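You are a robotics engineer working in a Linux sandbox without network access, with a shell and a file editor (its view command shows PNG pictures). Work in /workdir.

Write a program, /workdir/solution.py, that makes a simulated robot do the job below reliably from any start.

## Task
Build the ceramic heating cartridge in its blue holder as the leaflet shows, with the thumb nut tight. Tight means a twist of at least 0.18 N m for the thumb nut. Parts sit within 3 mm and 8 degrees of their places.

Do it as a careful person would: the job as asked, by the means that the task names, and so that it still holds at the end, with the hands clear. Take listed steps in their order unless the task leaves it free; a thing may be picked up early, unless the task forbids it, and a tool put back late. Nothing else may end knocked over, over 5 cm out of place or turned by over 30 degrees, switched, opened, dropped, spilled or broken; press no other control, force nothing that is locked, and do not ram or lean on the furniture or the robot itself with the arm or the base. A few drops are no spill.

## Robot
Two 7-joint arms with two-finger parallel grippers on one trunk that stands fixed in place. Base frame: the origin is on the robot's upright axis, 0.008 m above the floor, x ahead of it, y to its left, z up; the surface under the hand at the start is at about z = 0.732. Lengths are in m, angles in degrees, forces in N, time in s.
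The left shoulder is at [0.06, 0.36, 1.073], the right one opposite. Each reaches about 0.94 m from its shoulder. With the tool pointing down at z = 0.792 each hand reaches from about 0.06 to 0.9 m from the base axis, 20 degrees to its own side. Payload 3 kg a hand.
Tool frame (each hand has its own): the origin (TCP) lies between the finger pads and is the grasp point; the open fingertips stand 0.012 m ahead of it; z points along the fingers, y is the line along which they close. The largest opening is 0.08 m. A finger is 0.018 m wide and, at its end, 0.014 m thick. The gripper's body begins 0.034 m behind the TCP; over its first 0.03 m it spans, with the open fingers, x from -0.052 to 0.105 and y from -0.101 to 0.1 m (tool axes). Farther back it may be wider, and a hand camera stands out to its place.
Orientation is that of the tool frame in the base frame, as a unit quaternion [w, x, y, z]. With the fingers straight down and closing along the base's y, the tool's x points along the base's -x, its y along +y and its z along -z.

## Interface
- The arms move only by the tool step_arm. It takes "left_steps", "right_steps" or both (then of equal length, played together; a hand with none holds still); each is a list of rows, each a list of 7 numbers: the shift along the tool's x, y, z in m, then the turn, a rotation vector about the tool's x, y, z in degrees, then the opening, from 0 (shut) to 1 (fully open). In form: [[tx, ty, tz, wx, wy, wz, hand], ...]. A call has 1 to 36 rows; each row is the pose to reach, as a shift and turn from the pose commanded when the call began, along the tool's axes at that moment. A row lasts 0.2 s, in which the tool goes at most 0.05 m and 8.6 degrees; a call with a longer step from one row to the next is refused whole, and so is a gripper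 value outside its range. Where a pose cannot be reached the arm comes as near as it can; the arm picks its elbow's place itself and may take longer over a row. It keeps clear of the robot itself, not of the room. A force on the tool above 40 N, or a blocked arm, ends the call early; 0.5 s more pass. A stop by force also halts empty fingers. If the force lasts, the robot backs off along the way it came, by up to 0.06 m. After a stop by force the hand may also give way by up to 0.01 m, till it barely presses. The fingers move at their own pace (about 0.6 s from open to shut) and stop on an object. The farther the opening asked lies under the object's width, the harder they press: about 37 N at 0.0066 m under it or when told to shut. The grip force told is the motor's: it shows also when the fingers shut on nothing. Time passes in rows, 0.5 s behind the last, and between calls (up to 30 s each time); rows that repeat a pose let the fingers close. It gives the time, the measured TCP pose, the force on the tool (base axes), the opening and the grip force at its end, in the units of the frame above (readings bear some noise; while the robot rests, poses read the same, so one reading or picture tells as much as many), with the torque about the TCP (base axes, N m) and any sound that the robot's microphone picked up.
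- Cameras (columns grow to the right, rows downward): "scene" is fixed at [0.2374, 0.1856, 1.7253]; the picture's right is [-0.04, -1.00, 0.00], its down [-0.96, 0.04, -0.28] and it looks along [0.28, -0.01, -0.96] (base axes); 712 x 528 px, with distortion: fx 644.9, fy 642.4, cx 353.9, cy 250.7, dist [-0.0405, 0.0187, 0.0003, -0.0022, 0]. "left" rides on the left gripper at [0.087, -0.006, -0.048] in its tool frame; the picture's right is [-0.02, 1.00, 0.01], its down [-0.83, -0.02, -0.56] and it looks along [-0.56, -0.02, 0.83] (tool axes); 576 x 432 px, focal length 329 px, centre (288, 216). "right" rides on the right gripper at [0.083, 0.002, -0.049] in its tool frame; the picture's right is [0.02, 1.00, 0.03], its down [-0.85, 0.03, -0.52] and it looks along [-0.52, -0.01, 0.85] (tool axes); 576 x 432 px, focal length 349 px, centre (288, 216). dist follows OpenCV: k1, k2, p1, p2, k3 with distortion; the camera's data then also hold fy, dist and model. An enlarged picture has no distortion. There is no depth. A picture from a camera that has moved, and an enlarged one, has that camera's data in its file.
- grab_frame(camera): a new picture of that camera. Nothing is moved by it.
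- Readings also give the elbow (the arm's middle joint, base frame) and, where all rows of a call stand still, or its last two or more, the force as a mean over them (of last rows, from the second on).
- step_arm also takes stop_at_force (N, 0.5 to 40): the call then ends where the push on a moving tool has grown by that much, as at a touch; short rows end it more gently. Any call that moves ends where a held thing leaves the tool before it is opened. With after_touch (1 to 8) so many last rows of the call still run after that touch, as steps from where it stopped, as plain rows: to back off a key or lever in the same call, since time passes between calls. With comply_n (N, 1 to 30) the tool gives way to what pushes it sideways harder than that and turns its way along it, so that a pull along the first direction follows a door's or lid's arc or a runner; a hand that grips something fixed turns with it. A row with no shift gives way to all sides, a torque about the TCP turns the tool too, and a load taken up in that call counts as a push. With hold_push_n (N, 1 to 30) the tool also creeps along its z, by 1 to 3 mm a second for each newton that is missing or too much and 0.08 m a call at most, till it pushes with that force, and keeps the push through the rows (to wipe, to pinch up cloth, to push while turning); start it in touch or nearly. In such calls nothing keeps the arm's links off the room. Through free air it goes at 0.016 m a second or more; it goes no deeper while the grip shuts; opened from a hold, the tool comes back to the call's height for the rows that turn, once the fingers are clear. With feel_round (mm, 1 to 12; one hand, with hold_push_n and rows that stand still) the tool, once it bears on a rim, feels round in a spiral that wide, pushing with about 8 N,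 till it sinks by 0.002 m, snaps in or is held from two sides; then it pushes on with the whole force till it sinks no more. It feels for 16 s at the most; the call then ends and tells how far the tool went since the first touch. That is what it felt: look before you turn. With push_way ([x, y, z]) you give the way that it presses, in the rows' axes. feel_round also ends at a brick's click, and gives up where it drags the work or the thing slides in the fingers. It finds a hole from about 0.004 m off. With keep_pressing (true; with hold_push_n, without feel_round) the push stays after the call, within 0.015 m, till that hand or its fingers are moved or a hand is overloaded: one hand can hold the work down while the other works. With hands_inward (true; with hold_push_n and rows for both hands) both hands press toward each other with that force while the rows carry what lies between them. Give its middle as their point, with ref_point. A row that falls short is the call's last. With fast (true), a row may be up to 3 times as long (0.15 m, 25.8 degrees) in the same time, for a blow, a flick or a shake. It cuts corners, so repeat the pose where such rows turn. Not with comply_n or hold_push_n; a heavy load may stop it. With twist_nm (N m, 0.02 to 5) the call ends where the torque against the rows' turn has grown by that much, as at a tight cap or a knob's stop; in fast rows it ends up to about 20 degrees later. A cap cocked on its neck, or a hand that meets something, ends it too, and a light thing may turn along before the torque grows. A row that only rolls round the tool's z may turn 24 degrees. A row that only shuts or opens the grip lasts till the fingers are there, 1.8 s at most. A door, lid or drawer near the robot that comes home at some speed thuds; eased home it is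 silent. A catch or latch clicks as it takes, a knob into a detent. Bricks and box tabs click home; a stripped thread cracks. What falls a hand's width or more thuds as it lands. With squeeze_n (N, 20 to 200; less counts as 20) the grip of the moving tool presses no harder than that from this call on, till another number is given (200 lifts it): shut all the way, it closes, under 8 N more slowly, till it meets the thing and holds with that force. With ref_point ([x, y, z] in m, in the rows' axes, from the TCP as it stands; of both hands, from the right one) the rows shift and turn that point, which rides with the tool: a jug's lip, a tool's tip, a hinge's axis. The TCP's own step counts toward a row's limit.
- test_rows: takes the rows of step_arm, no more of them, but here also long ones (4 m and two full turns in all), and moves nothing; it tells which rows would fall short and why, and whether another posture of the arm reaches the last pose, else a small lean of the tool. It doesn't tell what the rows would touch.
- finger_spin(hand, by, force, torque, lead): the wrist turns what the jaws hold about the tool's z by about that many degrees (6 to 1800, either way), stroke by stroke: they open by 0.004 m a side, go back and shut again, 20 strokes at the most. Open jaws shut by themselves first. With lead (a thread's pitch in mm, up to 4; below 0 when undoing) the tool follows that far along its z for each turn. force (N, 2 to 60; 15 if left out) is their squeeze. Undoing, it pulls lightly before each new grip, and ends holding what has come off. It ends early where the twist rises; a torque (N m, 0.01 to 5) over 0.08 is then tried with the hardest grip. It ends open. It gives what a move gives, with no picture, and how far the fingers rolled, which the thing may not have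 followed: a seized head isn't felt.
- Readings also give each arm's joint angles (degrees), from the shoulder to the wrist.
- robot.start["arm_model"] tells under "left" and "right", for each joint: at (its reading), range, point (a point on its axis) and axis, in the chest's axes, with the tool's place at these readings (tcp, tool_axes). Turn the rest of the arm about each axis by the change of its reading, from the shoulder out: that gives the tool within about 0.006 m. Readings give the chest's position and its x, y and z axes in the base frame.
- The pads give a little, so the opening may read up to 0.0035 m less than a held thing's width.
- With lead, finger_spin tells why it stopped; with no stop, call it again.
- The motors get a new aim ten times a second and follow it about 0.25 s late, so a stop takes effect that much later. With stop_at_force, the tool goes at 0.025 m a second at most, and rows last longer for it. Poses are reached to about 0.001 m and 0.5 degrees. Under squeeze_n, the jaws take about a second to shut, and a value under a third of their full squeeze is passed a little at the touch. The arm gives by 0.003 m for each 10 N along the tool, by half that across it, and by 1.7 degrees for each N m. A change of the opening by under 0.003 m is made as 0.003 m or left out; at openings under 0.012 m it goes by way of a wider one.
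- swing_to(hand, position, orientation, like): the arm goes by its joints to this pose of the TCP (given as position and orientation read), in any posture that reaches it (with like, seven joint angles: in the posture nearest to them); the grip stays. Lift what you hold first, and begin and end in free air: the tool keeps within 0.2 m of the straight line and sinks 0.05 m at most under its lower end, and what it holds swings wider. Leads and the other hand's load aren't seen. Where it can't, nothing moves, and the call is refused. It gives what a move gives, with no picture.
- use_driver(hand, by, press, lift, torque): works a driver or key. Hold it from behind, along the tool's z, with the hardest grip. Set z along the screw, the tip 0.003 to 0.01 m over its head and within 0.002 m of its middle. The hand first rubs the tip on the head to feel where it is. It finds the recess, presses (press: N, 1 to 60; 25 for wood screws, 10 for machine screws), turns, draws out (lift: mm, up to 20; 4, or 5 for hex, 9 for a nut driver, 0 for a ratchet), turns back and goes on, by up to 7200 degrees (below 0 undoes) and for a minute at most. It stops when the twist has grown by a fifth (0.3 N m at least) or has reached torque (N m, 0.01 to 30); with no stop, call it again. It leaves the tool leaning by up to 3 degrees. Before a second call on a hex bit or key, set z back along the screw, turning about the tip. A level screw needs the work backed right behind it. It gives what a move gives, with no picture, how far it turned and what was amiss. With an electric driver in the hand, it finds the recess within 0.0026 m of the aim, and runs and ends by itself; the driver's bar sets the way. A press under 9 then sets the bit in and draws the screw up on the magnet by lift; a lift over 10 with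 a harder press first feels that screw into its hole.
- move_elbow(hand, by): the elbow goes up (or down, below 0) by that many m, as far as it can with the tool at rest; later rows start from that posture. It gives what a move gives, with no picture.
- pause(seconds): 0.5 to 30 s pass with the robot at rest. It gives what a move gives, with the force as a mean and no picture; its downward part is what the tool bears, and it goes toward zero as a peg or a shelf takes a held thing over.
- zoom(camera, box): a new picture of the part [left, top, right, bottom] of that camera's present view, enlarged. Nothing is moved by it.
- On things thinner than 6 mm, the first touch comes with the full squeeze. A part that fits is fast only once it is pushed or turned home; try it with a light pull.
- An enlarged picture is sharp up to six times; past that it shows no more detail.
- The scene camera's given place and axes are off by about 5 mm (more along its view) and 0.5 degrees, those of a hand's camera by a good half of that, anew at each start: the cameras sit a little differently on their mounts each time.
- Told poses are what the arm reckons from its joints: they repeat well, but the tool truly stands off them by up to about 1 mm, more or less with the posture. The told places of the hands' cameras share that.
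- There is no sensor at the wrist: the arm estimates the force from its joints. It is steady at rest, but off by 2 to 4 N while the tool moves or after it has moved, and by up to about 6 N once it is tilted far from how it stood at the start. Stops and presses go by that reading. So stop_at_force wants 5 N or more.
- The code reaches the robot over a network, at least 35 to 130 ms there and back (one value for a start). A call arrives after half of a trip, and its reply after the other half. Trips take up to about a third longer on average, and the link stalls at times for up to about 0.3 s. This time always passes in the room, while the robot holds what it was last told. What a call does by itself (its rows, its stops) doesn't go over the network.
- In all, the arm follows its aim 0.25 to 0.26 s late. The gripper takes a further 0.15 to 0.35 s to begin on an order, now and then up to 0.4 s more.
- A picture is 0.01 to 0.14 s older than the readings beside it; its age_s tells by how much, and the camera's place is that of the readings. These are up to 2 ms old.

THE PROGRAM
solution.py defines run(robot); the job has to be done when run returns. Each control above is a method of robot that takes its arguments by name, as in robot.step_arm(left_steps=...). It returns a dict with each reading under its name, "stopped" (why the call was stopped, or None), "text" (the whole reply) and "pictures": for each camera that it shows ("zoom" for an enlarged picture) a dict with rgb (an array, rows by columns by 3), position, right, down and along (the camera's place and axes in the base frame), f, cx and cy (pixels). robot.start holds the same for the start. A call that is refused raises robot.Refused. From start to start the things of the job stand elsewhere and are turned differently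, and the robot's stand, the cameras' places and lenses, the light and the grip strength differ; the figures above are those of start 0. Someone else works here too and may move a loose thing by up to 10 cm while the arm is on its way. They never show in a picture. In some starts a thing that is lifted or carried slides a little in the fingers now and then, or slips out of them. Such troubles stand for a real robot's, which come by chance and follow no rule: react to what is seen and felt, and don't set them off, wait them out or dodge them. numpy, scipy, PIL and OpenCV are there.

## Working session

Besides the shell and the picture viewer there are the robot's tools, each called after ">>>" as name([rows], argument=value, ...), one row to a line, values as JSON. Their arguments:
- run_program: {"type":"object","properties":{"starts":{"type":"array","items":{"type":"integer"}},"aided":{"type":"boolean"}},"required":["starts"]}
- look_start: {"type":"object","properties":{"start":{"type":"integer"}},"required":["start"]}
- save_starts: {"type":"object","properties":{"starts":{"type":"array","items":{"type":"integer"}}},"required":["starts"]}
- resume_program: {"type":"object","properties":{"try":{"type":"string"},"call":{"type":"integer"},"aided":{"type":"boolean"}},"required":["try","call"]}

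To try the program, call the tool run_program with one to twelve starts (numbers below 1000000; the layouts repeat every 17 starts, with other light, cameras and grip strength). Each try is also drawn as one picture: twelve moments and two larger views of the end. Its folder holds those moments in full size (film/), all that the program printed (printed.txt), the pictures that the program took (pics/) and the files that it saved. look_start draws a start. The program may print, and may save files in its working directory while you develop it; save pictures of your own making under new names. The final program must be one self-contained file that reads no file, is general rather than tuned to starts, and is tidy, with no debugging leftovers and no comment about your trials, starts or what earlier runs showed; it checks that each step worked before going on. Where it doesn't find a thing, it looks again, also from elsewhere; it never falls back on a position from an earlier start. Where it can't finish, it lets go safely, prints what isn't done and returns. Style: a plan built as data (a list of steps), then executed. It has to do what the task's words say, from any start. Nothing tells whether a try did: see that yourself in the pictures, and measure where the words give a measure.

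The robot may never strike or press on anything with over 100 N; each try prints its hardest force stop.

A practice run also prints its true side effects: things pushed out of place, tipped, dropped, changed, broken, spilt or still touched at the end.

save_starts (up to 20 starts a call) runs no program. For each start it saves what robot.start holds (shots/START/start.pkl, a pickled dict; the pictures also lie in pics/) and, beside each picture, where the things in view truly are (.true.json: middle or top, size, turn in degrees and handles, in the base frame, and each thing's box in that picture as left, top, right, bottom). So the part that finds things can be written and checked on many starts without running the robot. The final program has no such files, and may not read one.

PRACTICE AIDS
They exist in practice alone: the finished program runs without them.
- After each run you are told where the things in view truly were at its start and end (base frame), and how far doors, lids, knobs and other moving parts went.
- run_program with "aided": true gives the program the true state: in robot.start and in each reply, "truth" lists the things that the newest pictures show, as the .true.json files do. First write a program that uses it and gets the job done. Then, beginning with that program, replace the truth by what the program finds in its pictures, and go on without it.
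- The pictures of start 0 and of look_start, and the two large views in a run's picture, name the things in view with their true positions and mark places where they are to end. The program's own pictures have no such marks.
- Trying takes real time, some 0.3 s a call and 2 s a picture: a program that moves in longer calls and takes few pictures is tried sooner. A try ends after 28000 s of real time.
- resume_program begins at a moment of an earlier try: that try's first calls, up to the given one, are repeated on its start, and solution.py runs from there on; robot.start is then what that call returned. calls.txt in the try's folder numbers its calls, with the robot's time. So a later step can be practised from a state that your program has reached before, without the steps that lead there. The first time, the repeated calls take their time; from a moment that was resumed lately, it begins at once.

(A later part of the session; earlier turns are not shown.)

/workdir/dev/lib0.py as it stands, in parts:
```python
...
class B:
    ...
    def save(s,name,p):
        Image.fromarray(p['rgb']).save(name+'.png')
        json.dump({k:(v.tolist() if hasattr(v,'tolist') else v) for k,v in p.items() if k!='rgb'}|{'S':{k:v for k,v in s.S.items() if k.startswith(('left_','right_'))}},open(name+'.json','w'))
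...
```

```bash
cd /workdir && cat src/40_arm.py src/45_bench.py src/55_survey.py
```

```text
# ---------------------------------------------------------------- arms

class Setback(Exception):
    """A step did not work out as expected; it may be tried again."""


class Slip(Setback):
    """A part has left the fingers."""


class DeadEnd(Exception):
    """The job can't be finished."""


class Arm:
    """One arm with its gripper and its camera."""

    FULL_OPENING, ROWS_A_CALL = 80.0, 23

    def __init__(self, robot, side, readings):
        self.robot, self.side, self.readings = robot, side, readings
        self.aim = self.pose
        self.opening = min(self.width, self.FULL_OPENING)
        self.lens = robot.grab_frame(camera=side)["pictures"][side]
        self.told_mount = self.pose.inverse() @ camera_pose(self.lens)
        self.mount_error = Pose()

    @property
    def pose(self):
        axes = Rotation.from_quat(np.roll(self.readings[f"{self.side}_orientation"], -1)).as_matrix()
        return Pose(np.array(self.readings[f"{self.side}_position"]) * 1000, axes)

    @property
    def width(self):
        return self.readings[f"{self.side}_width"] * 1000

    @property
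    def force(self):
        return np.array(self.readings[f"{self.side}_force"])

    @property
    def moment(self):
        return np.array(self.readings[f"{self.side}_moment"])

    @property
    def joints(self):
        return np.array(self.readings[f"{self.side}_joint angles"], float)

    @property
    def mount(self):
        return self.told_mount @ self.mount_error

    def call(self, control, **arguments):
        reply = getattr(self.robot, control)(**arguments)
        self.readings.update(reply)
        self.aim = self.pose
        return reply

    def play(self, poses, **options):
        """Runs through these poses, one a row. Returns why it was stopped, or None."""
        for first in range(0, len(poses), self.ROWS_A_CALL):
            start, part = self.aim, poses[first:first + self.ROWS_A_CALL]
            drift = poses[first - 1].inverse() @ start if first else Pose()
            steps = [start.inverse() @ pose @ drift.toward(Pose(), min(1.0, (k + 1) / min(len(part), 8)))
                     for k, pose in enumerate(part)]
            rows = [[*(step.p / 1000).tolist(), *rotation_vector(step.R).tolist(),
                     float(self.opening / self.FULL_OPENING)] for step in steps]
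            reply = self.call("step_arm", **{f"{self.side}_steps": rows}, **options)
            if reply["stopped"]:
                return reply["stopped"]
            short = np.linalg.norm(self.pose.p - part[-1].p)
            if short > 12:
                return "the arm fell short"
            if short < 2 and np.linalg.norm(steps[-1].p) < 40:
                self.aim = part[-1].toward(self.pose, 0.5)
        return None

    def move(self, goal, pace=35.0, rest=0, **options):
        """Goes straight to a pose, at most pace mm a row."""
        step = self.aim.inverse() @ goal
        count = int(max(np.linalg.norm(step.p) / pace, np.linalg.norm(rotation_vector(step.R)) / 7.5)) + 1
        return self.play([self.aim.toward(goal, (k + 1) / count) for k in range(count)] + [goal] * rest, **options)

    def set_opening(self, opening, **options):
        self.opening = float(np.clip(opening, 0, self.FULL_OPENING))
        self.play([self.aim] * 3, **options)

    def twists(self, start):
        """Rolls the upright tool on by a quarter turn in small steps, and yields the twist felt after each."""
        for roll in range(5, 95, 5):
            self.move(start @ Pose(R=rotation(UP * roll)))
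            yield self.moment[2]

    def view(self, picture):
        """The view for a picture just taken, with the fingers left out."""
        view = View(picture, camera_pose(picture) @ self.mount_error)
        for side in (-1, 1):
            inner = side * (self.width / 2 - 0.5)
            view.hide(self.pose.place(np.vstack([
                box_corners((-10, 10), (inner, inner + side * 16), (-9, 13)),
                box_corners((-12, 12), (inner + side * 8, inner + side * 30), (-36,))])))
        return view

    def look(self, points=None, margin=0.0):
        """A picture from this hand, enlarged on the given points."""
        if points is None:
            return self.view(self.robot.grab_frame(camera=self.side)["pictures"][self.side])
        return self.view(zoom(self.robot, self.side, self.lens, self.pose @ self.mount, points, margin))


def zoom(robot, camera, lens, pose, points, margin):
    """An enlarged picture that holds these points with a margin round them."""
    local = pose.local(np.atleast_2d(points))
    depth = np.maximum(local[:, 2:], 20.0)
    low, high = ((local[:, :2] + sign * margin) * lens["f"] / depth + [lens["cx"], lens["cy"]] for sign in (-1, 1))
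    low, high = low.min(axis=0), high.max(axis=0)
    frame = np.array(lens["rgb"].shape[1::-1])
    size = frame * np.clip(np.max((high - low) / frame), 1 / 6, 0.9)
    corner = np.clip((low + high - size) / 2, 0, frame - size)
    return robot.zoom(camera=camera, box=[int(edge) for edge in (*corner, *(corner + size))])["pictures"]["zoom"]


# ---------------------------------------------------------------- what is known of the bench

class Thing:
    """A loose part: where it was last seen, and what each look took it for."""

    def __init__(self, pose, *shapes):
        self.pose, self.votes, self.looks = pose, Counter(shapes), 0

    @property
    def shape(self):
        return max(self.votes, key=self.votes.get)

    @property
    def middle(self):
        return self.pose.place(self.shape.middle)

    @property
    def upright(self):
        return self.pose.tilt < 30


class Bench:
    """The bench with the holder, the loose parts and what has been built so far."""

    UNSEEN_EDGE = 560.0

    def __init__(self, parts):
        self.parts, self.height, self.scale = parts, BENCH_HEIGHT, 1.0
        self.holder = self.head = None
        self.left_edge = self.front_edge = self.UNSEEN_EDGE
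        self.fixtures = np.empty((0, 4))
        self.loose, self.stack = [], []
        self.grasps_tried = np.empty((0, 5))
        self.fallen = set()  # the kinds of part that may not stand upright
        self.unsettled = None  # a place where a part has fallen or tipped and is yet to be looked at

    @property
    def left(self):
        return heading(90 + wrap(self.holder.yaw - 90, 180))

    @property
    def front(self):
        return np.cross(UP, self.left)

    @property
    def seat(self):
        """The terminal head's place in the holder."""
        return self.holder.shifted(UP * POCKET_FLOOR * self.scale)

    @property
    def travel_height(self):
        """The height at which a hand with a part in it passes over the rod."""
        return self.height + (POCKET_FLOOR + ROD_TOP + SPACER.height) * self.scale + 28

    @property
    def stack_top(self):
        """The height of the stack over the head's underside."""
        return (BLOCK_TOP + sum(shape.height for shape in self.stack)) * self.scale

    @property
    def bare_rod(self):
        return ROD_TOP * self.scale - self.stack_top

    def set_level(self, height, scale):
        self.height, self.scale = height, scale
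        self.holder = self.holder.at_height(height)
        self.head = self.head and self.head.at_height(self.seat.p[2])
        for thing in self.loose:
            thing.pose = self.grounded(thing.shape, thing.pose)

    def under(self, point):
        return np.append(point[:2], self.height)

    def grounded(self, shape, pose):
        return pose.at_height(resting(shape, self.under(pose.p), pose.R, self.scale).p[2])

    def from_edges(self, points):
        offset = points - self.holder.p
        return np.minimum(self.left_edge - offset @ self.left, self.front_edge - offset @ self.front)

    def from_wall(self, points):
        """The wall stands a finger's breadth beyond the bench's left edge."""
        return self.left_edge + 5 - (points - self.holder.p) @ self.left

    def lies_open(self, place, eye):
        """Whether a place is on the bench's free top, with nothing tall between it and an eye."""
        on_holder = np.all(abs(self.holder.local(place)[:2]) < np.array([56, 46]) * self.scale)
        rods = [thing.pose for thing in self.all_of(HEAD) if apart(thing.pose.p, place) > 40] + [self.head]
        return (self.from_edges(place) > 0 and apart(place, self.holder.p) < self.UNSEEN_EDGE and not on_holder
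                and min(passing_gap(start, place, self.fixtures) for start in (eye, self.holder.p + UP * 20)) > 6
                and all(passing_gap(eye, place + UP * 14, self.bulk(HEAD, rod)) > 8 for rod in rods if rod))

    def bulk(self, shape, pose):
        own = shape.bulk() * self.scale
        return balls(pose.place(own[:, :3]), own[:, 3])

    def obstacles(self, but=None):
        """Balls (x, y, z, radius) over everything on the bench but what stands at one place."""
        placed = [(thing.shape, thing.pose) for thing in self.loose] + self.built()
        placed = [(shape, pose) for shape, pose in placed if but is None or apart(pose.p, but) > 10]
        return np.vstack([self.fixtures, self.bulk(HOLDER, self.holder), *itertools.starmap(self.bulk, placed)])

    def built(self):
        """The shapes and poses of the parts in the holder, from the bottom up."""
        if self.head is None:
            return []
        levels = np.cumsum([0, BLOCK_TOP, *(shape.height for shape in self.stack)]) * self.scale
        return [(shape, self.head.shifted(UP * level)) for shape, level in zip([HEAD, *self.stack], levels)]

    def all_of(self, shape):
        return [thing for thing in self.loose if thing.shape is shape]

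    def missing(self, upright=False):
        """The parts that are neither built in nor known to be on the bench (or to stand upright on it)."""
        known = [thing.shape for thing in self.loose if thing.upright or not upright]
        return list((Counter(self.parts) - Counter(known + [shape for shape, _ in self.built()])).elements())

    def tries_like(self, grasp):
        """How often a grasp much like this one has been tried; the same lean from another side counts for less."""
        tried = self.grasps_tried
        tried = tried[(apart(tried, grasp) < 15) & (abs(tried[:, 4] - grasp[4]) < 5)]
        return np.sum(np.where(abs(wrap(tried[:, 3] - grasp[3])) < 25, 1, 0.3))

    def note(self, shape, pose, weight):
        """Enters a sighting; whatever was thought to stand in its way has evidently gone."""
        middle = pose.place(shape.middle)
        thing = next((thing for thing in self.loose if apart(thing.middle, middle) < 12), Thing(pose))
        thing.pose = self.grounded(shape, pose)
        thing.votes[shape] += weight * (1 if shape in (SPACER, WASHER) else 2)  # glare can make any kind look pale
        thing.looks += 1
        self.loose = [other for other in self.loose if apart(other.middle, middle) > 22] + [thing]
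        return thing


# ---------------------------------------------------------------- getting to know the bench

SURVEY_HEIGHT = BENCH_HEIGHT + 330
# For calibrating: the tool's lean, its height (from 0 to 1), and where in the picture the thing is to lie.
VANTAGES = ((0, 0.0, (0, 0)), (45, 0.8, (-0.25, -0.1)), (-20, 0.5, (0.25, -0.35)), (35, 0.1, (0.1, 0.1)),
            (0, 1.0, (-0.1, -0.4)))


def measure(arm, shape, pose, freedom, span=6, turns=(0,), lifts=(0,)):
    """Takes an enlarged picture of a thing near a pose; returns its pose and the share that fits."""
    scale = arm.bench.scale
    view = arm.look(pose.place(UP * shape.face * scale * 0.6), shape.radius * scale + span + 5)
    if not span:
        return fit([view], shape, pose, scale, freedom)
    guesses = [search(view, shape, pose.shifted(UP * lift), scale, span, turns, 0.5 if shape.radius < 30 else 1.0)
               for lift in lifts]
    return best_fit([view], shape, guesses, scale, freedom, 1.5)


def calibrate(arm, shape, pose, low, high):
    """Looks at a thing from all round, and finds the camera's seat that makes the views agree.

    Returns the thing's pose and the kit's scale.
    """
    scale, stances = arm.bench.scale, []
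    middle, span = pose.place(UP * shape.face * scale), 10 if arm.calibrated else 24
    for number, (lean, rise, off_centre) in enumerate(VANTAGES):
        free = arm.reachable([arm.vantage(middle, low + rise * (high - low), yaw + 70 * number, lean, off_centre)
                              for yaw in range(0, 360, 30)])
        stances += list(free[::max((len(free) + 1) // 2, 1)])
    views = [(arm.pose @ arm.told_mount, arm.look(middle, shape.radius * scale + span)) for _ in arm.tour(stances)]
    for span in (span, 4, 2):
        sightings = []
        for camera, view in views:
            found = search(view, shape, pose, scale, span, (-2, 0, 2), grid=shape.radius / 50)
            found, support = fit([view], shape, found, scale, FREE, 1.5)
            if support > 0.4:
                sightings.append((camera, view.pose.inverse() @ found @ Pose(UP * shape.face * scale)))
        if len(sightings) < 5:
            raise Setback(f"the {shape.name} was not seen clearly from enough sides")
        error, face, factor, scatter = reconcile(sightings)
        scale *= factor
        pose = face.shifted(-UP * shape.face * scale)
        for camera, view in views:
            view.pose = camera @ error
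    if scatter > 1 + (high - pose.p[2]) / 200:
        raise Setback(f"the views of the {shape.name} don't agree")
    arm.mount_error, arm.calibrated = error, True
    return pose, scale


def reconcile(sightings):
    """From (told camera pose, level face as seen by it): the camera's error, the face's pose,
    the factor by which all is larger than assumed, and how far the sightings still scatter."""
    def faces(guess):
        poses = [camera @ Pose(guess[:3], rotation(guess[3:6])) @ Pose(seen.p * guess[6], seen.R)
                 for camera, seen in sightings]
        yaws = poses[0].yaw + wrap(np.array([pose.yaw for pose in poses]) - poses[0].yaw)
        return np.array([pose.p for pose in poses]), yaws, np.degrees([pose.R[:2, 2] for pose in poses])

    def disagreement(guess):
        places, yaws, tilts = faces(guess)
        return np.r_[(places - places.mean(axis=0)).ravel() / 0.4, (yaws - yaws.mean()) / 0.2, tilts.ravel() / 0.4,
                     guess[:3] / 5, guess[3:6] / 0.4]

    best = least_squares(disagreement, [0, 0, 0, 0, 0, 0, 1.0], x_scale="jac").x
    best = least_squares(disagreement, best, loss="soft_l1", f_scale=2, x_scale="jac").x
    places, yaws, _ = faces(best)
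    face = Pose(np.median(places, axis=0), rotation(UP * np.median(yaws)))
    return Pose(best[:3], rotation(best[3:6])), face, best[6], np.median(np.linalg.norm(places - face.p, axis=1))


def scan(arm, view, near=None, looks=2):
    """Takes a close look at whatever a view shows that isn't well known, and anew at all near one place."""
    bench = arm.bench
    spots, fallen = spot_things(view, bench), bench.fallen.intersection(bench.missing(upright=True))

    def bare(place):
        return all(apart(spot, place) > 34 for spot in spots)

    def doubtful(thing):
        place = bench.under(thing.middle)
        return (view.shows(circle(place + UP * 14, 22, 8)[:, :3]).mean() > 0.7 and bench.lies_open(place, view.pose.p)
                and (thing.looks < looks or bare(place) or near is not None and apart(place, near) < 130))

    def plausible(shape, pose):
        place = bench.under(pose.place(shape.middle))
        return (all(apart(place, thing.middle) > 22 for thing in sure)
                and (pose.tilt < 30 or bench.lies_open(place, view.pose.p)))

    sure = [thing for thing in bench.loose if not doubtful(thing)]
    for place in [bench.under(thing.middle) for thing in bench.loose if thing not in sure] + spots:
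        if any(apart(place, thing.middle) < thing.shape.radius + 4 for thing in sure):
            continue
        found = recognise(arm.look(place + UP * 12, 50), place, bench.scale, fallen)
        if found and plausible(*found):
            sure.append(bench.note(*found, view.nearness(place)))
        bench.loose = [thing for thing in bench.loose
                       if thing in sure or apart(thing.middle, place) > 1 or thing.looks > 1 and not bare(place)]


def panorama(arm, centre, yaws):
    """Views all round from above a place on the bench."""
    for _ in arm.tour([[*(centre + heading(yaw) * 80)[:2], SURVEY_HEIGHT, yaw, 0] for yaw in yaws]):
        yield arm.look()


def look_around(arm, first=None):
    """Looks the bench over, first near one place and then from station after station, till no part is missing."""
    bench = arm.bench
    stations = [bench.holder.p + bench.left * aside + bench.front * forth
                for aside, forth in ((0, 0), (-220, 60), (140, 40), (-60, 150), (-120, -60))]
    if first is not None:
        for stance in arm.reachable([arm.vantage(first, bench.travel_height, arm.pose.yaw + turn, 15)
                                     for turn in (0, 60, -60, 120, -120)])[:2]:
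            arm.travel(stance)
            scan(arm, arm.look(), first)
            if not bench.missing():
                return
    for number, station in enumerate(stations):
        for view in panorama(arm, station, bearing(bench.left) + np.arange(0, 360, 60) + 20 * number):
            scan(arm, view, looks=2 + number)
            if not bench.missing():
                return
        if number:
            bench.fallen.update(bench.missing())
```

```bash
cd /workdir && cat dev/build.sh dev/ed.py dev/t8.py dev/t8b.py dev/chaos3.py dev/dbg.py; ls runs/051_start1011; tail -40 runs/051_start1011/log.txt | cut -c1-220
```

```text
#!/bin/bash
cd /workdir; if [ "$1" = final ]; then cat src/*.py > solution.py; else cat src/*.py dev/dbg.py $@ > solution.py; fi; python3 -m py_compile solution.py && wc -l solution.py
import glob
def sub(f,a,b):
    f=glob.glob(f'/workdir/src/{f}*.py')[0] if f[0].isdigit() else '/workdir/'+f
    s=open(f).read(); assert s.count(a)==1,(f,s.count(a),a[:60]); open(f,'w').write(s.replace(a,b))
def span(f,a,z,b):
    f=glob.glob(f'/workdir/src/{f}*.py')[0]
    s=open(f).read(); assert s.count(a)==1,(f,s.count(a),a); i=s.index(a); j=s.index(z,i+1) if z else len(s); open(f,'w').write(s[:i]+b+s[j:])

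import glob as _glob
def _state(job):
    b=job.bench; a=job.arm
    Ss=[_pk.load(open(f,'rb')) for f in sorted(_glob.glob('/workdir/runs/03[68]_*/state.pkl')+_glob.glob('/workdir/dev/states/*.pkl'))]
    S=min(Ss,key=lambda S:np.linalg.norm(S['mount'][0][0][0]-a.told_mount.p))
    b.height,b.scale,b.holder,b.fixtures=S['height'],S['scale'],Pose(*S['holder']),S['fixtures']; b.left_edge,b.front_edge=S['edges']
    for n,p in S['loose']:
        if n!='terminal head': b.note(next(s for s in STACK if s.name==n),Pose(*p),1)
    a.mount_error=Pose(*S['mount'][0][1]); a.calibrated=True
    b.fallen.add(HEAD); b.unsettled=b.under(a.pose.p); job.recover()
PLAN[:]=[Step('state',_state),PLAN[4]]

_play=Arm.play; _ch={'done':False}
def _p(self,poses,**o):
    b=self.bench
    if self.load and self.load.shape is HEAD and len(poses)>5 and not _ch['done']:
        _ch['done']=True; rng=np.random.default_rng(int(self.lens['f']*10)); d=rng.uniform(5,90)
        far=[p for p in poses if apart(p.p,b.holder.p)>d+5]; _play(self,far)
        self.move(Pose(np.r_[(b.holder.p+unit((poses[0].p-b.holder.p)*[1,1,0])*d)[:2],poses[-1].p[2]],self.aim.R),20)
        self.set_opening(self.width+10); self.call('pause',seconds=0.5); self.move(self.aim.shifted(UP*25)); self.set_opening(0)
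        dbg('CHAOS',d,self.pose.p); return 'chaos'
    return _play(self,poses,**o)
Arm.play=_p
_pr=print
def print(*a):
    (dbg if str(a[0]).endswith('chaos') else _pr)(*a)
PLAN[5:]=[]


# ======== development harness (not part of the solution)
import pickle as _pk, time as _time, traceback as _tb, sys as _sys
from PIL import Image as _Im
np.set_printoptions(precision=2,suppress=True,linewidth=200)
Pose.__repr__=lambda s:f"<{s.p.round(2)} yaw {s.yaw:.1f} tilt {s.tilt:.1f}>"
_n=[0]; _log=open('log.txt','w'); _t0=_time.time()
_print=print
def dbg(*a): _print(*a,file=_log,flush=True)
def print(*a):
    if not str(a[0]).startswith('Done'): _print(*a)
    dbg('PRINT',*a,'[%.0fs]'%(_time.time()-_t0))
def overlay(view,shape,pose,scale,text=''):
    im=np.clip(view.rgb*(1.3 if view.rgb.mean()<90 else 1),0,255).astype(np.uint8)
    if shape:
        P,_=view.outline(shape,pose,scale)
        for u,s in zip(view.project(P),view.shows(P)):
            if np.abs(u).max()<5000: cv2.circle(im,tuple(np.round(u).astype(int).tolist()),1,(0,255,0) if s else (255,0,0),-1)
    cv2.putText(im,text,(4,im.shape[0]-8),0,0.6,(0,255,255),2)
    return im
_fit=fit; DBG={'fit':True}
def _show(views,shape,pose,scale,r,more=''):
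    _n[0]+=1; f=_sys._getframe(2)
    while f.f_code.co_name in('measure','measure_head','best_fit','<genexpr>','<listcomp>'): f=f.f_back
    dbg(f'  fit#{_n[0]}',f.f_code.co_name,shape.name,r[0],'sup %.2f'%r[1],'moved',r[0].p-pose.p,more)
    for k,v in enumerate(views):
        _Im.fromarray(overlay(v,shape,r[0],scale,f'{_n[0]} {shape.name} {r[1]:.2f}')).save(f'fit{_n[0]:03d}_{k}.jpg',quality=88)
def fit(views,shape,pose,scale,freedom,reach=1.0):
    r=_fit(views,shape,pose,scale,freedom,reach)
    if DBG['fit']: _show(views,shape,pose,scale,r)
    else: DBG['sup'].append(round(r[1],2))
    return r
_bf=best_fit
def best_fit(views,shape,guesses,scale,freedom,reach=1.0):
    on=DBG['fit']; DBG['fit']=False
    if on: DBG['sup']=[]
    r=_bf(views,shape,guesses,scale,freedom,reach); DBG['fit']=on
    if on: _show(views,shape,guesses[0],scale,r,DBG['sup'])
    return r
_rec=recognise; _recs=open('recs.pkl','wb')
def recognise(view,place,scale,*a):
    DBG['fit']=False; DBG['sup']=[]; r=_rec(view,place,scale,*a); DBG['fit']=True; _n[0]+=1
    _pk.dump(dict(n=_n[0],png=cv2.imencode('.png',view.rgb)[1],f=view.focal,c=view.centre,p=view.pose.p,R=view.pose.R,clear=np.packbits(view.clear),place=place,scale=scale),_recs); _recs.flush()
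    dbg(f'  rec#{_n[0]}',place.round(),r and r[0].name,r and r[1],DBG['sup'])
    _Im.fromarray(overlay(view,*(r or (None,None)),scale,f'{_n[0]} {r and r[0].name}')).save(f'fit{_n[0]:03d}_0.jpg',quality=80)
    return r
def _wrap(name,show,owner=None):
    f=getattr(owner,name) if owner else globals()[name]
    def g(*a,**k):
        t=_time.time(); r=f(*a,**k); dbg(' ',name.upper(),show(r,*a),'(%.1fs)'%(_time.time()-t)); return r
    setattr(owner,name,g) if owner else globals().__setitem__(name,g)
_wrap('calibrate',lambda r,arm,*a:(r,arm.mount_error.p,rotation_vector(arm.mount_error.R)))
_wrap('find_holder',lambda r,*a:r)
_wrap('find_bench_edge',lambda r,*a:r)
_wrap('plan_transfer',lambda r,arm,*a:(arm.side,r and (r.thing.shape.name,r.grasp,r.arrival)))
_wrap('look_around',lambda r,arm,*a:[(t.shape.name[:5],t.looks,t.pose.p[:2].round().tolist()) for t in arm.bench.loose])
_call=Arm.call
def _c(self,control,**a):
    r=_call(self,control,**a); s=self.side
    ex=[l for l in r['text'].split('\n') if not l.startswith(('left_','right_','time_s','chest','left joints','right joints'))]
    o={k:v for k,v in a.items() if not k.endswith('_steps') and k not in('position','orientation','like','hand')}
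    dbg(f"#{self.robot.count} t={r.get('time_s')} {s[0]} {control} n={len(a.get(s+'_steps',[]))} {o or ''} p={self.pose.p} yaw {self.pose.yaw:.1f} lean {self.pose.lean:.1f} w={self.width:.1f} g={r.get(s+'_finger_force')} F={self.force} M={self.moment[2]} q={self.joints.round(0).astype(int)}",(r['stopped'] or '')[:110],[e for e in ex if e!=r['stopped']] or '')
    return r
Arm.call=_c
class _Counted:
    def __init__(s,robot): s.r=robot; s.count=0; s.start=robot.start; s.Refused=robot.Refused
    def __getattr__(s,name):
        def g(**k):
            s.count+=1; r=getattr(s.r,name)(**k)
            if 'truth' in r and name in('zoom','grab_frame'): DBG['truth']=r['truth']
            return r
        return g
_init=Job.__init__
def _i(self,*a): _init(self,*a); DBG['job']=self
Job.__init__=_i
_run=run
def run(robot):
    try: _run(_Counted(robot))
    except Exception: print(_tb.format_exc())
    j=DBG['job']; P=lambda p:p and (p.p,p.R); b=j.bench
    _pk.dump(dict(height=b.height,scale=b.scale,holder=P(b.holder),head=P(b.head),edges=(b.left_edge,b.front_edge),fixtures=b.fixtures,loose=[(t.shape.name,P(t.pose)) for t in b.loose],stack=[s.name for s in b.stack],readings={k:v for k,v in j.arm.readings.items() if k!='pictures'},mount=[(P(a.told_mount),P(a.mount_error)) for a in (j.arm,j.helper)]),open('state.pkl','wb'))
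_wrap('raising_arc',lambda r,*a:(r[0],r[-1]))
_fsh=find_strayed_head
def find_strayed_head(views,place,scale):
    _pk.dump(dict(views=[dict(png=cv2.imencode('.png',v.rgb)[1],f=v.focal,c=v.centre,p=v.pose.p,R=v.pose.R,clear=np.packbits(v.clear)) for v in views],place=place,scale=scale,truth=DBG.get('truth')),open(f'headviews{_n[0]+1}.pkl','wb'))
    return _fsh(views,place,scale)
calls.txt
film
film.png
fit001_0.jpg
fit002_0.jpg
fit003_0.jpg
fit004_0.jpg
fit005_0.jpg
fit006_0.jpg
fit007_0.jpg
fit008_0.jpg
fit009_0.jpg
fit010_0.jpg
fit011_0.jpg
fit012_0.jpg
fit013_0.jpg
fit014_0.jpg
fit015_0.jpg
fit016_0.jpg
fit017_0.jpg
fit018_0.jpg
fit019_0.jpg
fit020_0.jpg
fit021_0.jpg
fit022_0.jpg
fit023_0.jpg
fit024_0.jpg
fit025_0.jpg
fit026_0.jpg
fit027_0.jpg
fit028_0.jpg
fit029_0.jpg
fit030_0.jpg
fit031_0.jpg
fit032_0.jpg
fit033_0.jpg
fit034_0.jpg
fit035_0.jpg
fit036_0.jpg
fit037_0.jpg
fit038_0.jpg
fit039_0.jpg
fit040_0.jpg
fit041_0.jpg
fit042_0.jpg
fit043_0.jpg
fit044_0.jpg
fit045_0.jpg
fit046_0.jpg
fit047_0.jpg
fit048_0.jpg
fit049_0.jpg
fit050_0.jpg
fit051_0.jpg
fit052_0.jpg
fit053_0.jpg
fit054_0.jpg
fit055_0.jpg
fit056_0.jpg
fit057_0.jpg
fit058_0.jpg
fit059_0.jpg
fit060_0.jpg
fit061_0.jpg
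fit062_0.jpg
fit063_0.jpg
fit064_0.jpg
fit065_0.jpg
fit066_0.jpg
fit067_0.jpg
fit068_0.jpg
fit069_0.jpg
fit070_0.jpg
fit071_0.jpg
fit072_0.jpg
fit073_0.jpg
fit074_0.jpg
fit075_0.jpg
fit076_0.jpg
fit077_0.jpg
fit078_0.jpg
fit079_0.jpg
fit080_0.jpg
fit081_0.jpg
fit082_0.jpg
fit083_0.jpg
fit084_0.jpg
fit085_0.jpg
fit086_0.jpg
fit087_0.jpg
fit088_0.jpg
fit088_1.jpg
fit089_0.jpg
fit089_1.jpg
fit090_0.jpg
fit090_1.jpg
fit091_0.jpg
fit091_1.jpg
fit091_2.jpg
fit091_3.jpg
fit091_4.jpg
fit091_5.jpg
headviews91.pkl
log.txt
pics
printed.txt
recs.pkl
solution.py
state.pkl
  rec#86 [474. 342. 730.] None None [0.05, 0.07, 0.1, 0.1, 0.11]
  fit#87 confirm terminal head's block <[566.54 273.4  729.65] yaw 169.7 tilt 0.0> sup 0.87 moved [-0.02 -0.07 -0.33] [0.87]
  fit#88 confirm terminal head <[566.61 273.39 729.91] yaw 169.7 tilt 0.0> sup 0.78 moved [ 0.07 -0.01  0.25] [0.78, 0.55]
#112 t=124.5 l step_arm n=2  p=[566.2 273.9 940.3] yaw 164.8 lean 0.4 w=38.2 g=0.0 F=[ 3.2 -1.2  0.2] M=0.0 q=[  25    5  -16  134    2   41 -187]  
#113 t=126.3 l step_arm n=5 {'stop_at_force': 8} p=[567.  273.4 915.6] yaw 164.8 lean -0.1 w=38.2 g=0.1 F=[1.2 0.6 2. ] M=-0.04 q=[  25    8  -15  134    3   38 -188]  
#114 t=127.8 l step_arm n=3  p=[566.8 273.3 915.5] yaw 164.8 lean 0.0 w=5.6 g=29.1 F=[-0.1  0.6  1.1] M=-0.05 q=[  25    8  -15  134    3   38 -188]  
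  fit#89 check_grip terminal head <[566.53 273.17 729.66] yaw 169.7 tilt 0.0> sup 0.74 moved [-0.08 -0.22 -0.33] [0.74, 0.74, 0.74]
#117 t=129.4 l step_arm n=4  p=[566.9 272.8 961.1] yaw 164.8 lean 0.0 w=5.6 g=29.2 F=[ 1.9  0.1 -3.2] M=0.18 q=[  25    3  -15  133    1   44 -186]  
  fit#90 check_grip terminal head <[566.34 273.22 774.39] yaw 169.8 tilt 0.4> sup 0.75 moved [-0.29  0.55 -0.88] [0.75, 0.75, 0.75, 0.67, 0.59, 0.57, 0.58, 0.58, 0.53, 0.52, 0.53, 0.52, 0.49, 0.45, 0.41]
#120 t=135.4 l step_arm n=23  p=[609.9 171.9 960.8] yaw -45.0 lean 0.0 w=5.6 g=28.6 F=[ 1.1  2.3 -2.2] M=0.09 q=[ 42  14 -24 119   8  48 -31]  
#121 t=136.7 l step_arm n=4  p=[617.5 153.8 962.6] yaw -17.2 lean -0.5 w=5.6 g=29.0 F=[ 2.6  1.9 -1.7] M=0.08 q=[ 48  17 -29 116  10  49  -4]  
#122 t=137.5 l step_arm n=1  p=[621.5 146.2 961.6] yaw -17.1 lean -0.5 w=5.6 g=29.0 F=[ 0.6 -0.8 -3. ] M=0.15 q=[ 48  18 -28 114  11  50  -4]  
#123 t=139.0 l step_arm n=3  p=[621.5 145.9 961.4] yaw -17.1 lean -0.4 w=15.6 g=0.1 F=[ 0.5  0.1 -0.5] M=0.01 q=[ 48  18 -28 114  11  50  -4]  
#124 t=140.1 l pause n=0 {'seconds': 0.5} p=[621.5 145.9 961.4] yaw -17.1 lean -0.4 w=15.6 g=0.0 F=[ 0.6 -0.1 -0.6] M=0.0 q=[ 48  18 -28 114  11  50  -4]  
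#125 t=140.8 l step_arm n=1  p=[621.5 145.9 986.1] yaw -17.2 lean -0.4 w=15.6 g=0.0 F=[ 1.4 -0.3 -1.8] M=-0.06 q=[ 48  16 -28 113   9  53  -3]  
#126 t=142.4 l step_arm n=3  p=[621.5 145.9 986.5] yaw -17.2 lean -0.4 w=0.0 g=20.0 F=[ 0.7 -0.5 -1.4] M=-0.02 q=[ 48  16 -28 113   9  53  -3]  
CHAOS 58.81211822411142 [621.5 145.9 986.5]
Trouble with 'seat the terminal head in the holder': the left arm was stopped on its way: chaos
#127 t=143.1 r step_arm n=1  p=[ 451.  -449.4 1092.8] yaw 20.0 lean -0.1 w=80.0 g=0.1 F=[-1.2  0.4 -0.2] M=-0.06 q=[  0 -28 -12 143  -6  64 -28]  
#128 t=144.3 l step_arm n=3  p=[621.5 145.9 986.5] yaw -17.2 lean -0.4 w=0.0 g=19.3 F=[ 0.9 -0.2 -1.8] M=0.0 q=[ 48  16 -28 113   9  53  -3]  
#129 t=145.8 l step_arm n=3  p=[621.5 146.  986.5] yaw -17.2 lean -0.4 w=40.0 g=0.1 F=[ 0.9 -0.2 -1.8] M=-0.01 q=[ 48  16 -28 113   9  53  -3]  
#131 t=147.2 l swing_to n=0  p=[621.5 146.  986.4] yaw -17.2 lean -0.5 w=40.0 g=0.1 F=[ 1.3  0.6 -0.6] M=-0.18 q=[ 28  14  -7 113   2  52   2]  
#132 t=150.2 l step_arm n=12  p=[ 558.2   42.3 1061.9] yaw 60.1 lean 10.1 w=40.0 g=0.1 F=[ 1.4  0.6 -0.1] M=0.14 q=[ 37   8  -7 110  12  63  84]  
#134 t=152.6 l step_arm n=9  p=[ 501.   149.2 1062.8] yaw -0.2 lean 10.2 w=40.0 g=0.0 F=[ 2.8  0.8 -1. ] M=0.15 q=[ 32  -4  -8 123   4  70  22]  
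#136 t=155.0 l step_arm n=9  p=[ 563.5  252.8 1061.9] yaw -59.8 lean 9.9 w=40.0 g=0.1 F=[ 0.6 -0.8  0. ] M=-0.04 q=[ 27  -1 -13 120  -8  68 -42]  
#138 t=157.6 l step_arm n=9  p=[ 685.3  248.8 1062.3] yaw -120.1 lean 10.3 w=40.0 g=0.0 F=[ 1.4 -0.3 -2.1] M=-0.05 q=[  22   14  -10  103   -8   60 -104]  
#140 t=160.0 l step_arm n=9  p=[ 741.8  142.7 1062.1] yaw -180.0 lean 10.1 w=40.0 g=0.0 F=[ 1.1 -0.2 -1.3] M=-0.18 q=[  20   25   -1   88   -3   58 -160]  
  fit#91 find_strayed_head terminal head <[630.18 180.19 754.41] yaw -13.5 tilt 96.2> sup 0.75 moved [46.25 80.9  13.03] [0.14, 0.14, 0.28, 0.27, 0.6, 0.75]
  RAISING_ARC (array([671.92, 331.2 , 743.48,  74.55,  -0.  ]), array([622.14, 151.08, 934.8 ,  74.55, -96.24])) (0.8s)
#142 t=175.4 l step_arm n=23  p=[ 698.7  260.  1013.7] yaw -21.7 lean 4.0 w=37.0 g=0.0 F=[ 1.8 -0.7  0.4] M=0.35 q=[ 32  24 -27  96  11  67 -20]  
#143 t=180.0 l step_arm n=20  p=[673.  331.1 788.4] yaw 74.5 lean -0.2 w=37.0 g=0.1 F=[1.1 1.7 0.7] M=0.02 q=[ 33  42 -30 110  34  36  56]  
#144 t=180.9 l step_arm n=2  p=[671.1 331.1 767.3] yaw 74.5 lean 0.0 w=37.0 g=0.1 F=[1.5 0.4 0.4] M=0.12 q=[ 31  44 -29 110  35  36  55]  
#145 t=182.5 l step_arm n=5 {'stop_at_force': 8} p=[671.6 330.8 744.1] yaw 74.4 lean 0.1 w=37.0 g=0.1 F=[ 1.3  0.8 -1.4] M=0.18 q=[ 30  47 -27 108  36  34  54]  
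#146 t=184.1 l step_arm n=3  p=[671.3 331.2 743.8] yaw 74.5 lean 0.2 w=25.2 g=29.3 F=[-0.5  1.7 -1.6] M=0.25 q=[ 30  47 -26 108  37  34  54]  
#147 t=195.9 l step_arm n=21 {'stop_at_force': 15} p=[622.2 150.7 934.2] yaw 74.7 lean -96.3 w=24.8 g=28.5 F=[ 1.   3.1 -3.4] M=0.08 q=[ 94  90 -74  96  -9  75 108]  
PRINT Trouble with 'seat the terminal head in the holder': there is no place to put the terminal head down [163s]
#148 t=198.6 r step_arm n=1  p=[ 449.6 -449.8 1092.8] yaw 20.1 lean -0.1 w=80.0 g=0.1 F=[-0.3  0.4 -0.7] M=-0.03 q=[  0 -28 -12 143  -6  64 -28]  
#149 t=199.7 l step_arm n=3  p=[622.2 151.  934.1] yaw 74.6 lean -96.2 w=24.8 g=28.9 F=[ 0.7  3.  -3.3] M=-0.01 q=[ 94  90 -74  96  -9  75 108]  
#150 t=201.2 l step_arm n=5  p=[622.6 151.2 984.9] yaw 74.6 lean -96.2 w=24.8 g=28.7 F=[-1.7  2.1 -3.2] M=-0.34 q=[ 96  87 -77  99 -11  74 105]  
PRINT Not done: seat the terminal head in the holder [173s]
```

View /workdir/runs/051_start1011/film.png

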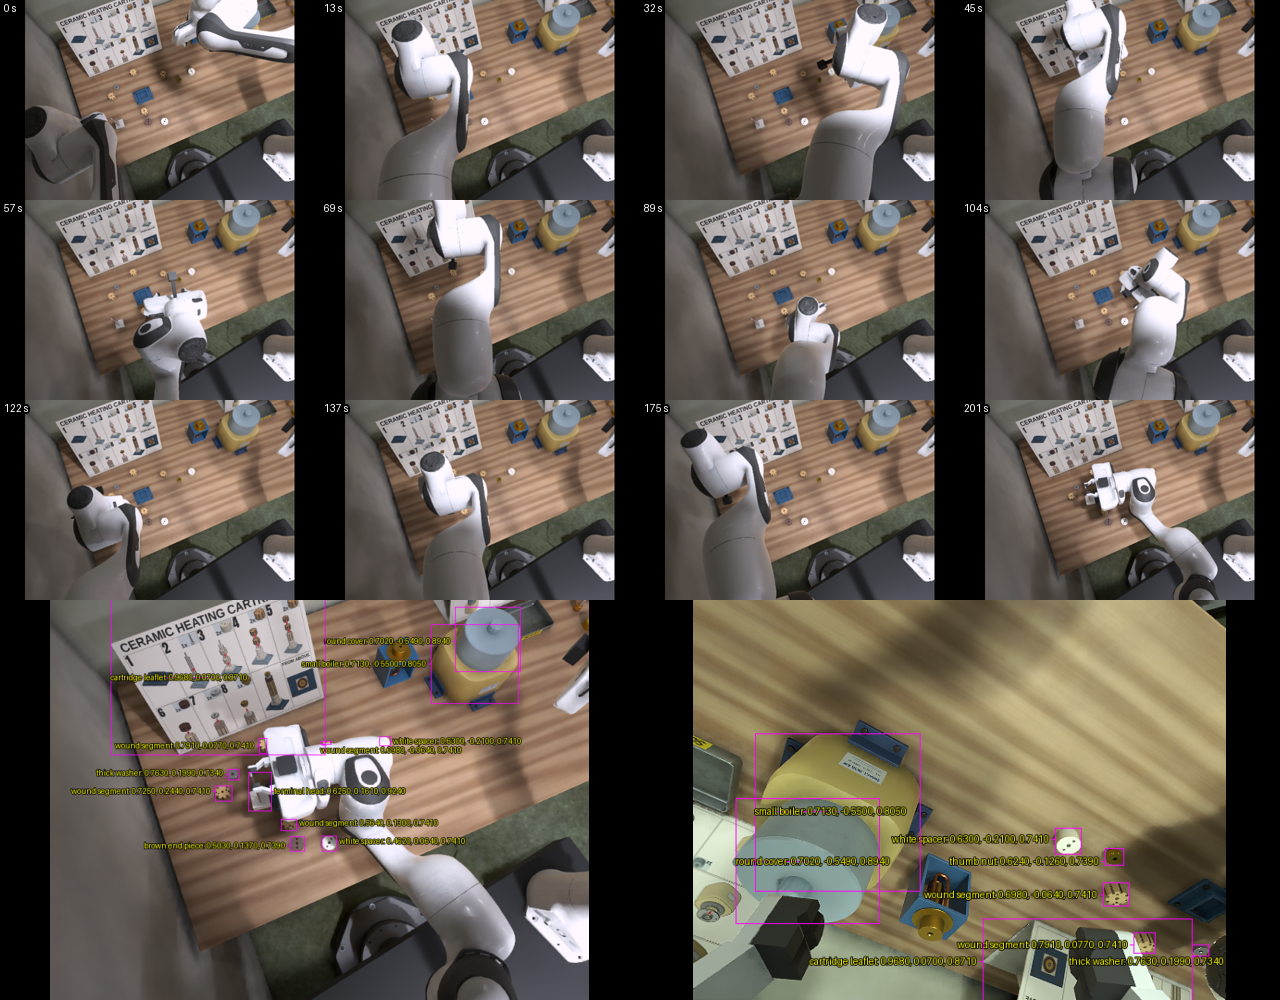

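```bash
cd /workdir && cat dev/mont.py; python3 - <<'E'
from PIL import Image
ims=[Image.open(f'runs/051_start1011/fit091_{k}.jpg') for k in range(6)]
W,H=ims[0].size
m=Image.new('RGB',(W*3,H*2))
for k,i in enumerate(ims): m.paste(i,(k%3*W,k//3*H))
m.save('/tmp/m.jpg')
E
```

```text
#!/usr/bin/env python3
import sys
from PIL import Image, ImageDraw
def mont(files,out,cols=2,w=None,label=True):
    ims=[Image.open(f).convert('RGB') if isinstance(f,str) else f for f in files]
    if w: ims=[i.resize((w,int(i.height*w/i.width)),Image.LANCZOS) for i in ims]
    W=max(i.width for i in ims);H=max(i.height for i in ims)
    M=Image.new('RGB',(W*cols,H*((len(ims)+cols-1)//cols)))
    for k,i in enumerate(ims):
        if label and isinstance(files[k],str): ImageDraw.Draw(i).text((3,3),files[k][-34:],fill=(255,255,0))
        M.paste(i,(W*(k%cols),H*(k//cols)))
    M.save(out)
if __name__=='__main__':
    mont(sys.argv[4:],sys.argv[1],int(sys.argv[2]),int(sys.argv[3]) or None)
```

View /tmp/m.jpg

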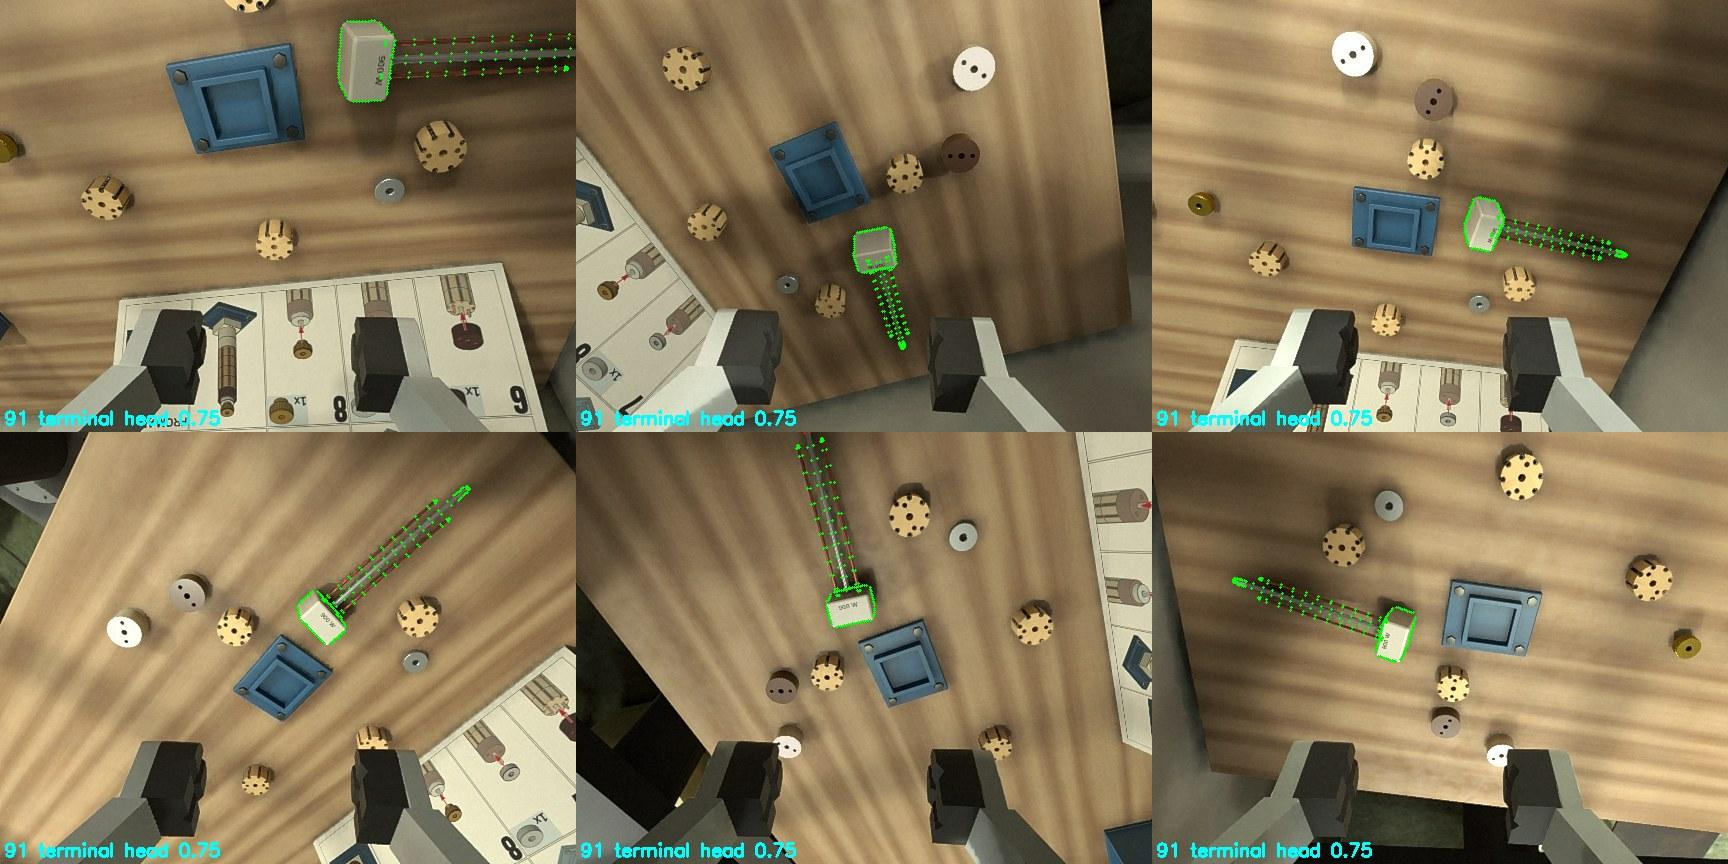

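```bash
cd /workdir && cat dev/mock.py | head -80; cat src/35_body.py
```

```text
"""offline planner test with perfect vision"""
exec(open('/workdir/dev/lib.py').read())
cv2.setNumThreads(1)
from multiprocessing import Pool
import os
OUT=pickle.load(open('/tmp/out.pkl','rb'))
def world(s):
    f=f'/tmp/world{s}.pkl'
    if not os.path.exists(f):
        D=data(s); V=[mkview(r) for r in D['wide']]
        B=Bench([]); B.holder=Pose(*OUT[s][:2]); B.scale=OUT[s][2]; B.height=B.holder.p[2]; B.left_edge,B.front_edge=350,300
        pickle.dump((D['start'],D['truth'],find_fixtures(V,B)),open(f,'wb'))
    return pickle.load(open(f,'rb'))
class Mock:
    def __init__(s,start):
        s.start=start; s.S=dict(start); ch=Pose(np.array(start['chest position'])*1e3); s.rows=0; s.bad=0
        s.K={a:Linkage(start['arm_model'][a],ch,a) for a in('left','right')}
    def pose(s,a): return Pose(np.array(s.S[a+'_position'])*1e3,Rotation.from_quat(np.roll(s.S[a+'_orientation'],-1)).as_matrix())
    def grab_frame(s,camera):
        c=s.pose(camera)@Pose([87,0,-48],Rotation.from_matrix(np.array([[0,1,0],[-.83,0,-.56],[-.56,0,.83]]).T).as_matrix())
        return {'pictures':{camera:dict(position=c.p/1e3,right=c.R[:,0],down=c.R[:,1],along=c.R[:,2],f=340,cx=288,cy=216,rgb=np.zeros((432,576,3)))}}
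    def step_arm(s,**k):
        a='left' if 'left_steps' in k else 'right'; P0=s.pose(a); q=np.array([s.S[a+'_joint angles']])
        for r in k[a+'_steps']:
            P=P0@Pose(np.array(r[:3])*1e3,rotation(r[3:6])); q,ok=s.K[a].follow(q,P.p[None],P.R[None]); s.rows+=1
            s.bad+=np.linalg.norm(s.K[a].forward(q)[2][0]-P.p)>1
        s.S.update({a+'_position':P.p/1e3,a+'_orientation':np.roll(Rotation.from_matrix(P.R).as_quat(),1),a+'_joint angles':q[0],a+'_width':r[6]*.08 or s.w/1e3,'stopped':None}); return s.S
    def swing_to(s,hand,like,**k): s.S[hand+'_joint angles']=like; return s.S
    def finger_spin(s,**k): return {**s.S,'stopped':'twist'}
    def pause(s,**k): return s.S
def sim(a):
    s,seed=a; start,T,F=world(s); R=Mock(start); J=Job(R,[HEAD,*STACK]); B=J.bench; rng=np.random.default_rng(seed*100+s)
    B.holder=Pose(*OUT[s][:2]); B.scale=OUT[s][2]; B.height=B.holder.p[2]; B.left_edge,B.front_edge=350,300; B.fixtures=F
    for t in T:
        for k in KINDS:
            if k.name==t['name']: B.note(k,Pose(np.array(t['centre'])*1e3,rotation(UP*(t['yaw']+(rng.uniform(0,180) if seed else 0)))),1)
    if seed:
        for t in B.loose:
            for _ in range(20):
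                p=t.pose.p+heading(rng.uniform(0,360))*rng.uniform(30,100); O=B.obstacles(but=t.pose.p)
                if (apart(O,p)-O[:,3]).min()>t.shape.radius+8 and B.from_edges(p)>30: t.pose=Pose(p,t.pose.R); break
    notes=[]; G=globals(); pt=PT
    def plan(arm,things,*a,**k):
        r=pt(arm,things,*a,**k)
        if r: R.w=5.6 if r.thing.shape is HEAD else r.thing.shape.radius*2; notes.append(('' if k.get('onto_rod') or k.get('keyed') else '>'+arm.side[0].upper())+'!'*('most_fall' in k)+r.thing.shape.name[:3]+'%d'%r.grasp[4])
        return r
    G['plan_transfer']=plan; G['calibrate']=lambda *a:None; G['measure']=lambda arm,shape,pose,*a,**k:(pose,1.)
    Job.confirm=lambda *a:True; Job.check_grip=lambda *a:None; Job.sight_rod=lambda *a:None; Job.find_top_part=lambda *a:True
    t0=time.time(); J.helper.glide(J.helper.home,SURVEY_HEIGHT); J.arm.glide(np.array([*B.holder.p[:2],1060,-40,0]),1060)
    for shape in [HEAD,*STACK]:
        try: J.seat_head() if shape is HEAD else J.thread(shape)
        except Setback as e:
            notes.append(f'FAIL {e} '+str([(np.round([-(t.pose.p-B.holder.p)@B.front,(t.pose.p-B.holder.p)@B.left]).tolist(),t.pose.p[:2].round().tolist()) for t in B.all_of(shape)])); break
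    print(a,' '.join(notes),'rows',R.rows,'bad',R.bad,'%.0fs'%(time.time()-t0),flush=True)
    return J if __name__!='__main__' else None
PT=plan_transfer
if __name__=='__main__':
    with Pool(2) as P: P.map(sim,[(s,int(k)) for k in sys.argv[1:] for s in range(10,27)],1)


# ---------------------------------------------------------------- the robot's own body

def hand_boxes(opening):
    """The hand as boxes (x range, y range, z range) in the tool frame."""
    gap = opening / 2
    fingers = [box for side in (-1, 1) for box in (
        ((-9, 9), sorted((side * gap, side * (gap + 14))), (-10, 12)),
        ((-11, 11), sorted((side * (gap + 4), side * (gap + 27))), (-36, -10)))]
    body = [((-20, 20), (-101, 101), (-60, -35)), ((-34, 32), (-104, 104), (-135, -60)),
            ((-52, -20), (-20, 20), (-92, -39))]
    camera = [((32, 55), (-9, 9), (-108, -82)), ((55, 76), (-9, 9), (-96, -70)), ((75, 115), (-24, 24), (-88, -45))]
    return np.array(fingers + body + camera, float)


def box_gaps(boxes, points):
    """How far each point is from the nearest of the boxes."""
    points = points[..., None, :]
    outside = np.maximum(np.maximum(boxes[..., 0] - points, points - boxes[..., 1]), 0)
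    return np.sqrt(np.square(outside).sum(axis=-1).min(axis=-1))


class Linkage:
    """The joints of one arm. Its methods work on many postures at once."""

    LINK_RADII = np.array([60, 60, 60, 60, 50, 35, 35, 52, 55, 48, 50, 50, 45])

    def __init__(self, model, chest, side):
        self.inward = -1 if side == "left" else 1
        self.at, self.limits = np.array(model["at"]), np.array(model["range"]).T
        self.points = chest.place(np.array(model["point"]) * 1000)
        self.axes = unit(np.array(model["axis"]) @ chest.R.T)
        self.tool = chest @ Pose(np.array(model["tcp"]) * 1000, np.array(model["tool_axes"]).T)
        self.shoulder = self.points[1]
        self.span = np.linalg.norm(np.diff(self.points[[1, 3, 4]], axis=0), axis=1).sum()
        self.roll_sense = -np.sign(self.axes[6] @ self.tool.R[:, 2])

    def forward(self, joints):
        """The joints' points and axes, and the tool's position and axes."""
        R, shift, points, axes = np.tile(np.eye(3), (len(joints), 1, 1)), 0, [], []
        for point, axis, angles in zip(self.points, self.axes, (joints - self.at).T):
            points.append(R @ point + shift)
            axes.append(R @ axis)
            R = R @ rotation(np.outer(angles, axis))
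            shift = points[-1] - R @ point
        return np.array(points), np.array(axes), R @ self.tool.p + shift, R @ self.tool.R

    def follow(self, joints, positions, rotations, rounds=5):
        """The postures that the least turn of the joints leads to, and the leeway that is left in them.

        The leeway counts degrees to the joints' stops and mm to a stretched arm alike.
        """
        for _ in range(rounds):
            points, axes, p, R = self.forward(joints)
            error = np.c_[(positions - p) / 300, np.radians(rotation_vector(rotations @ R.swapaxes(1, 2)))]
            slopes = np.dstack([np.cross(axes, p - points) / 300, axes]).transpose(1, 2, 0)
            pull = np.linalg.solve(slopes @ slopes.swapaxes(1, 2) + 1e-3 * np.eye(6), error[..., None])
            joints = np.clip(joints + np.clip(np.degrees(slopes * pull).sum(axis=1), -25, 25), *self.limits)
        spare = np.minimum(joints - self.limits[0], self.limits[1] - joints).min(axis=1)
        stretch = np.linalg.norm(points[4] - self.shoulder, axis=1)
        leeway = np.minimum(spare - 3, self.span - stretch - 5)
        return joints, np.where(np.linalg.norm(error, axis=1) < 0.006, leeway, -99)

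    def links(self, joints):
        """The centres of balls of LINK_RADII that cover the arm from the elbow to the flange."""
        points, axes, p, R = self.forward(joints)
        elbow, wrist, across = points[3], points[4], axes[5] * self.inward
        back = axes[4] * np.sign(np.sum(axes[4] * (elbow - wrist), axis=1, keepdims=True))
        knuckle = p - R[..., 2] * np.sum(R[..., 2] * (p - wrist), axis=1, keepdims=True)
        forearm = [(300, 0), (220, 0), (180, 45), (130, 80), (70, 90), (0, 70), (0, 0)]
        return np.stack([elbow - 55 * axes[3], elbow + 55 * axes[3],
                         *(wrist + back * behind + across * beside for behind, beside in forearm),
                         (wrist + knuckle) / 2, *(knuckle + R[..., 2] * ahead for ahead in (-35, 15, 65))], axis=1)
```

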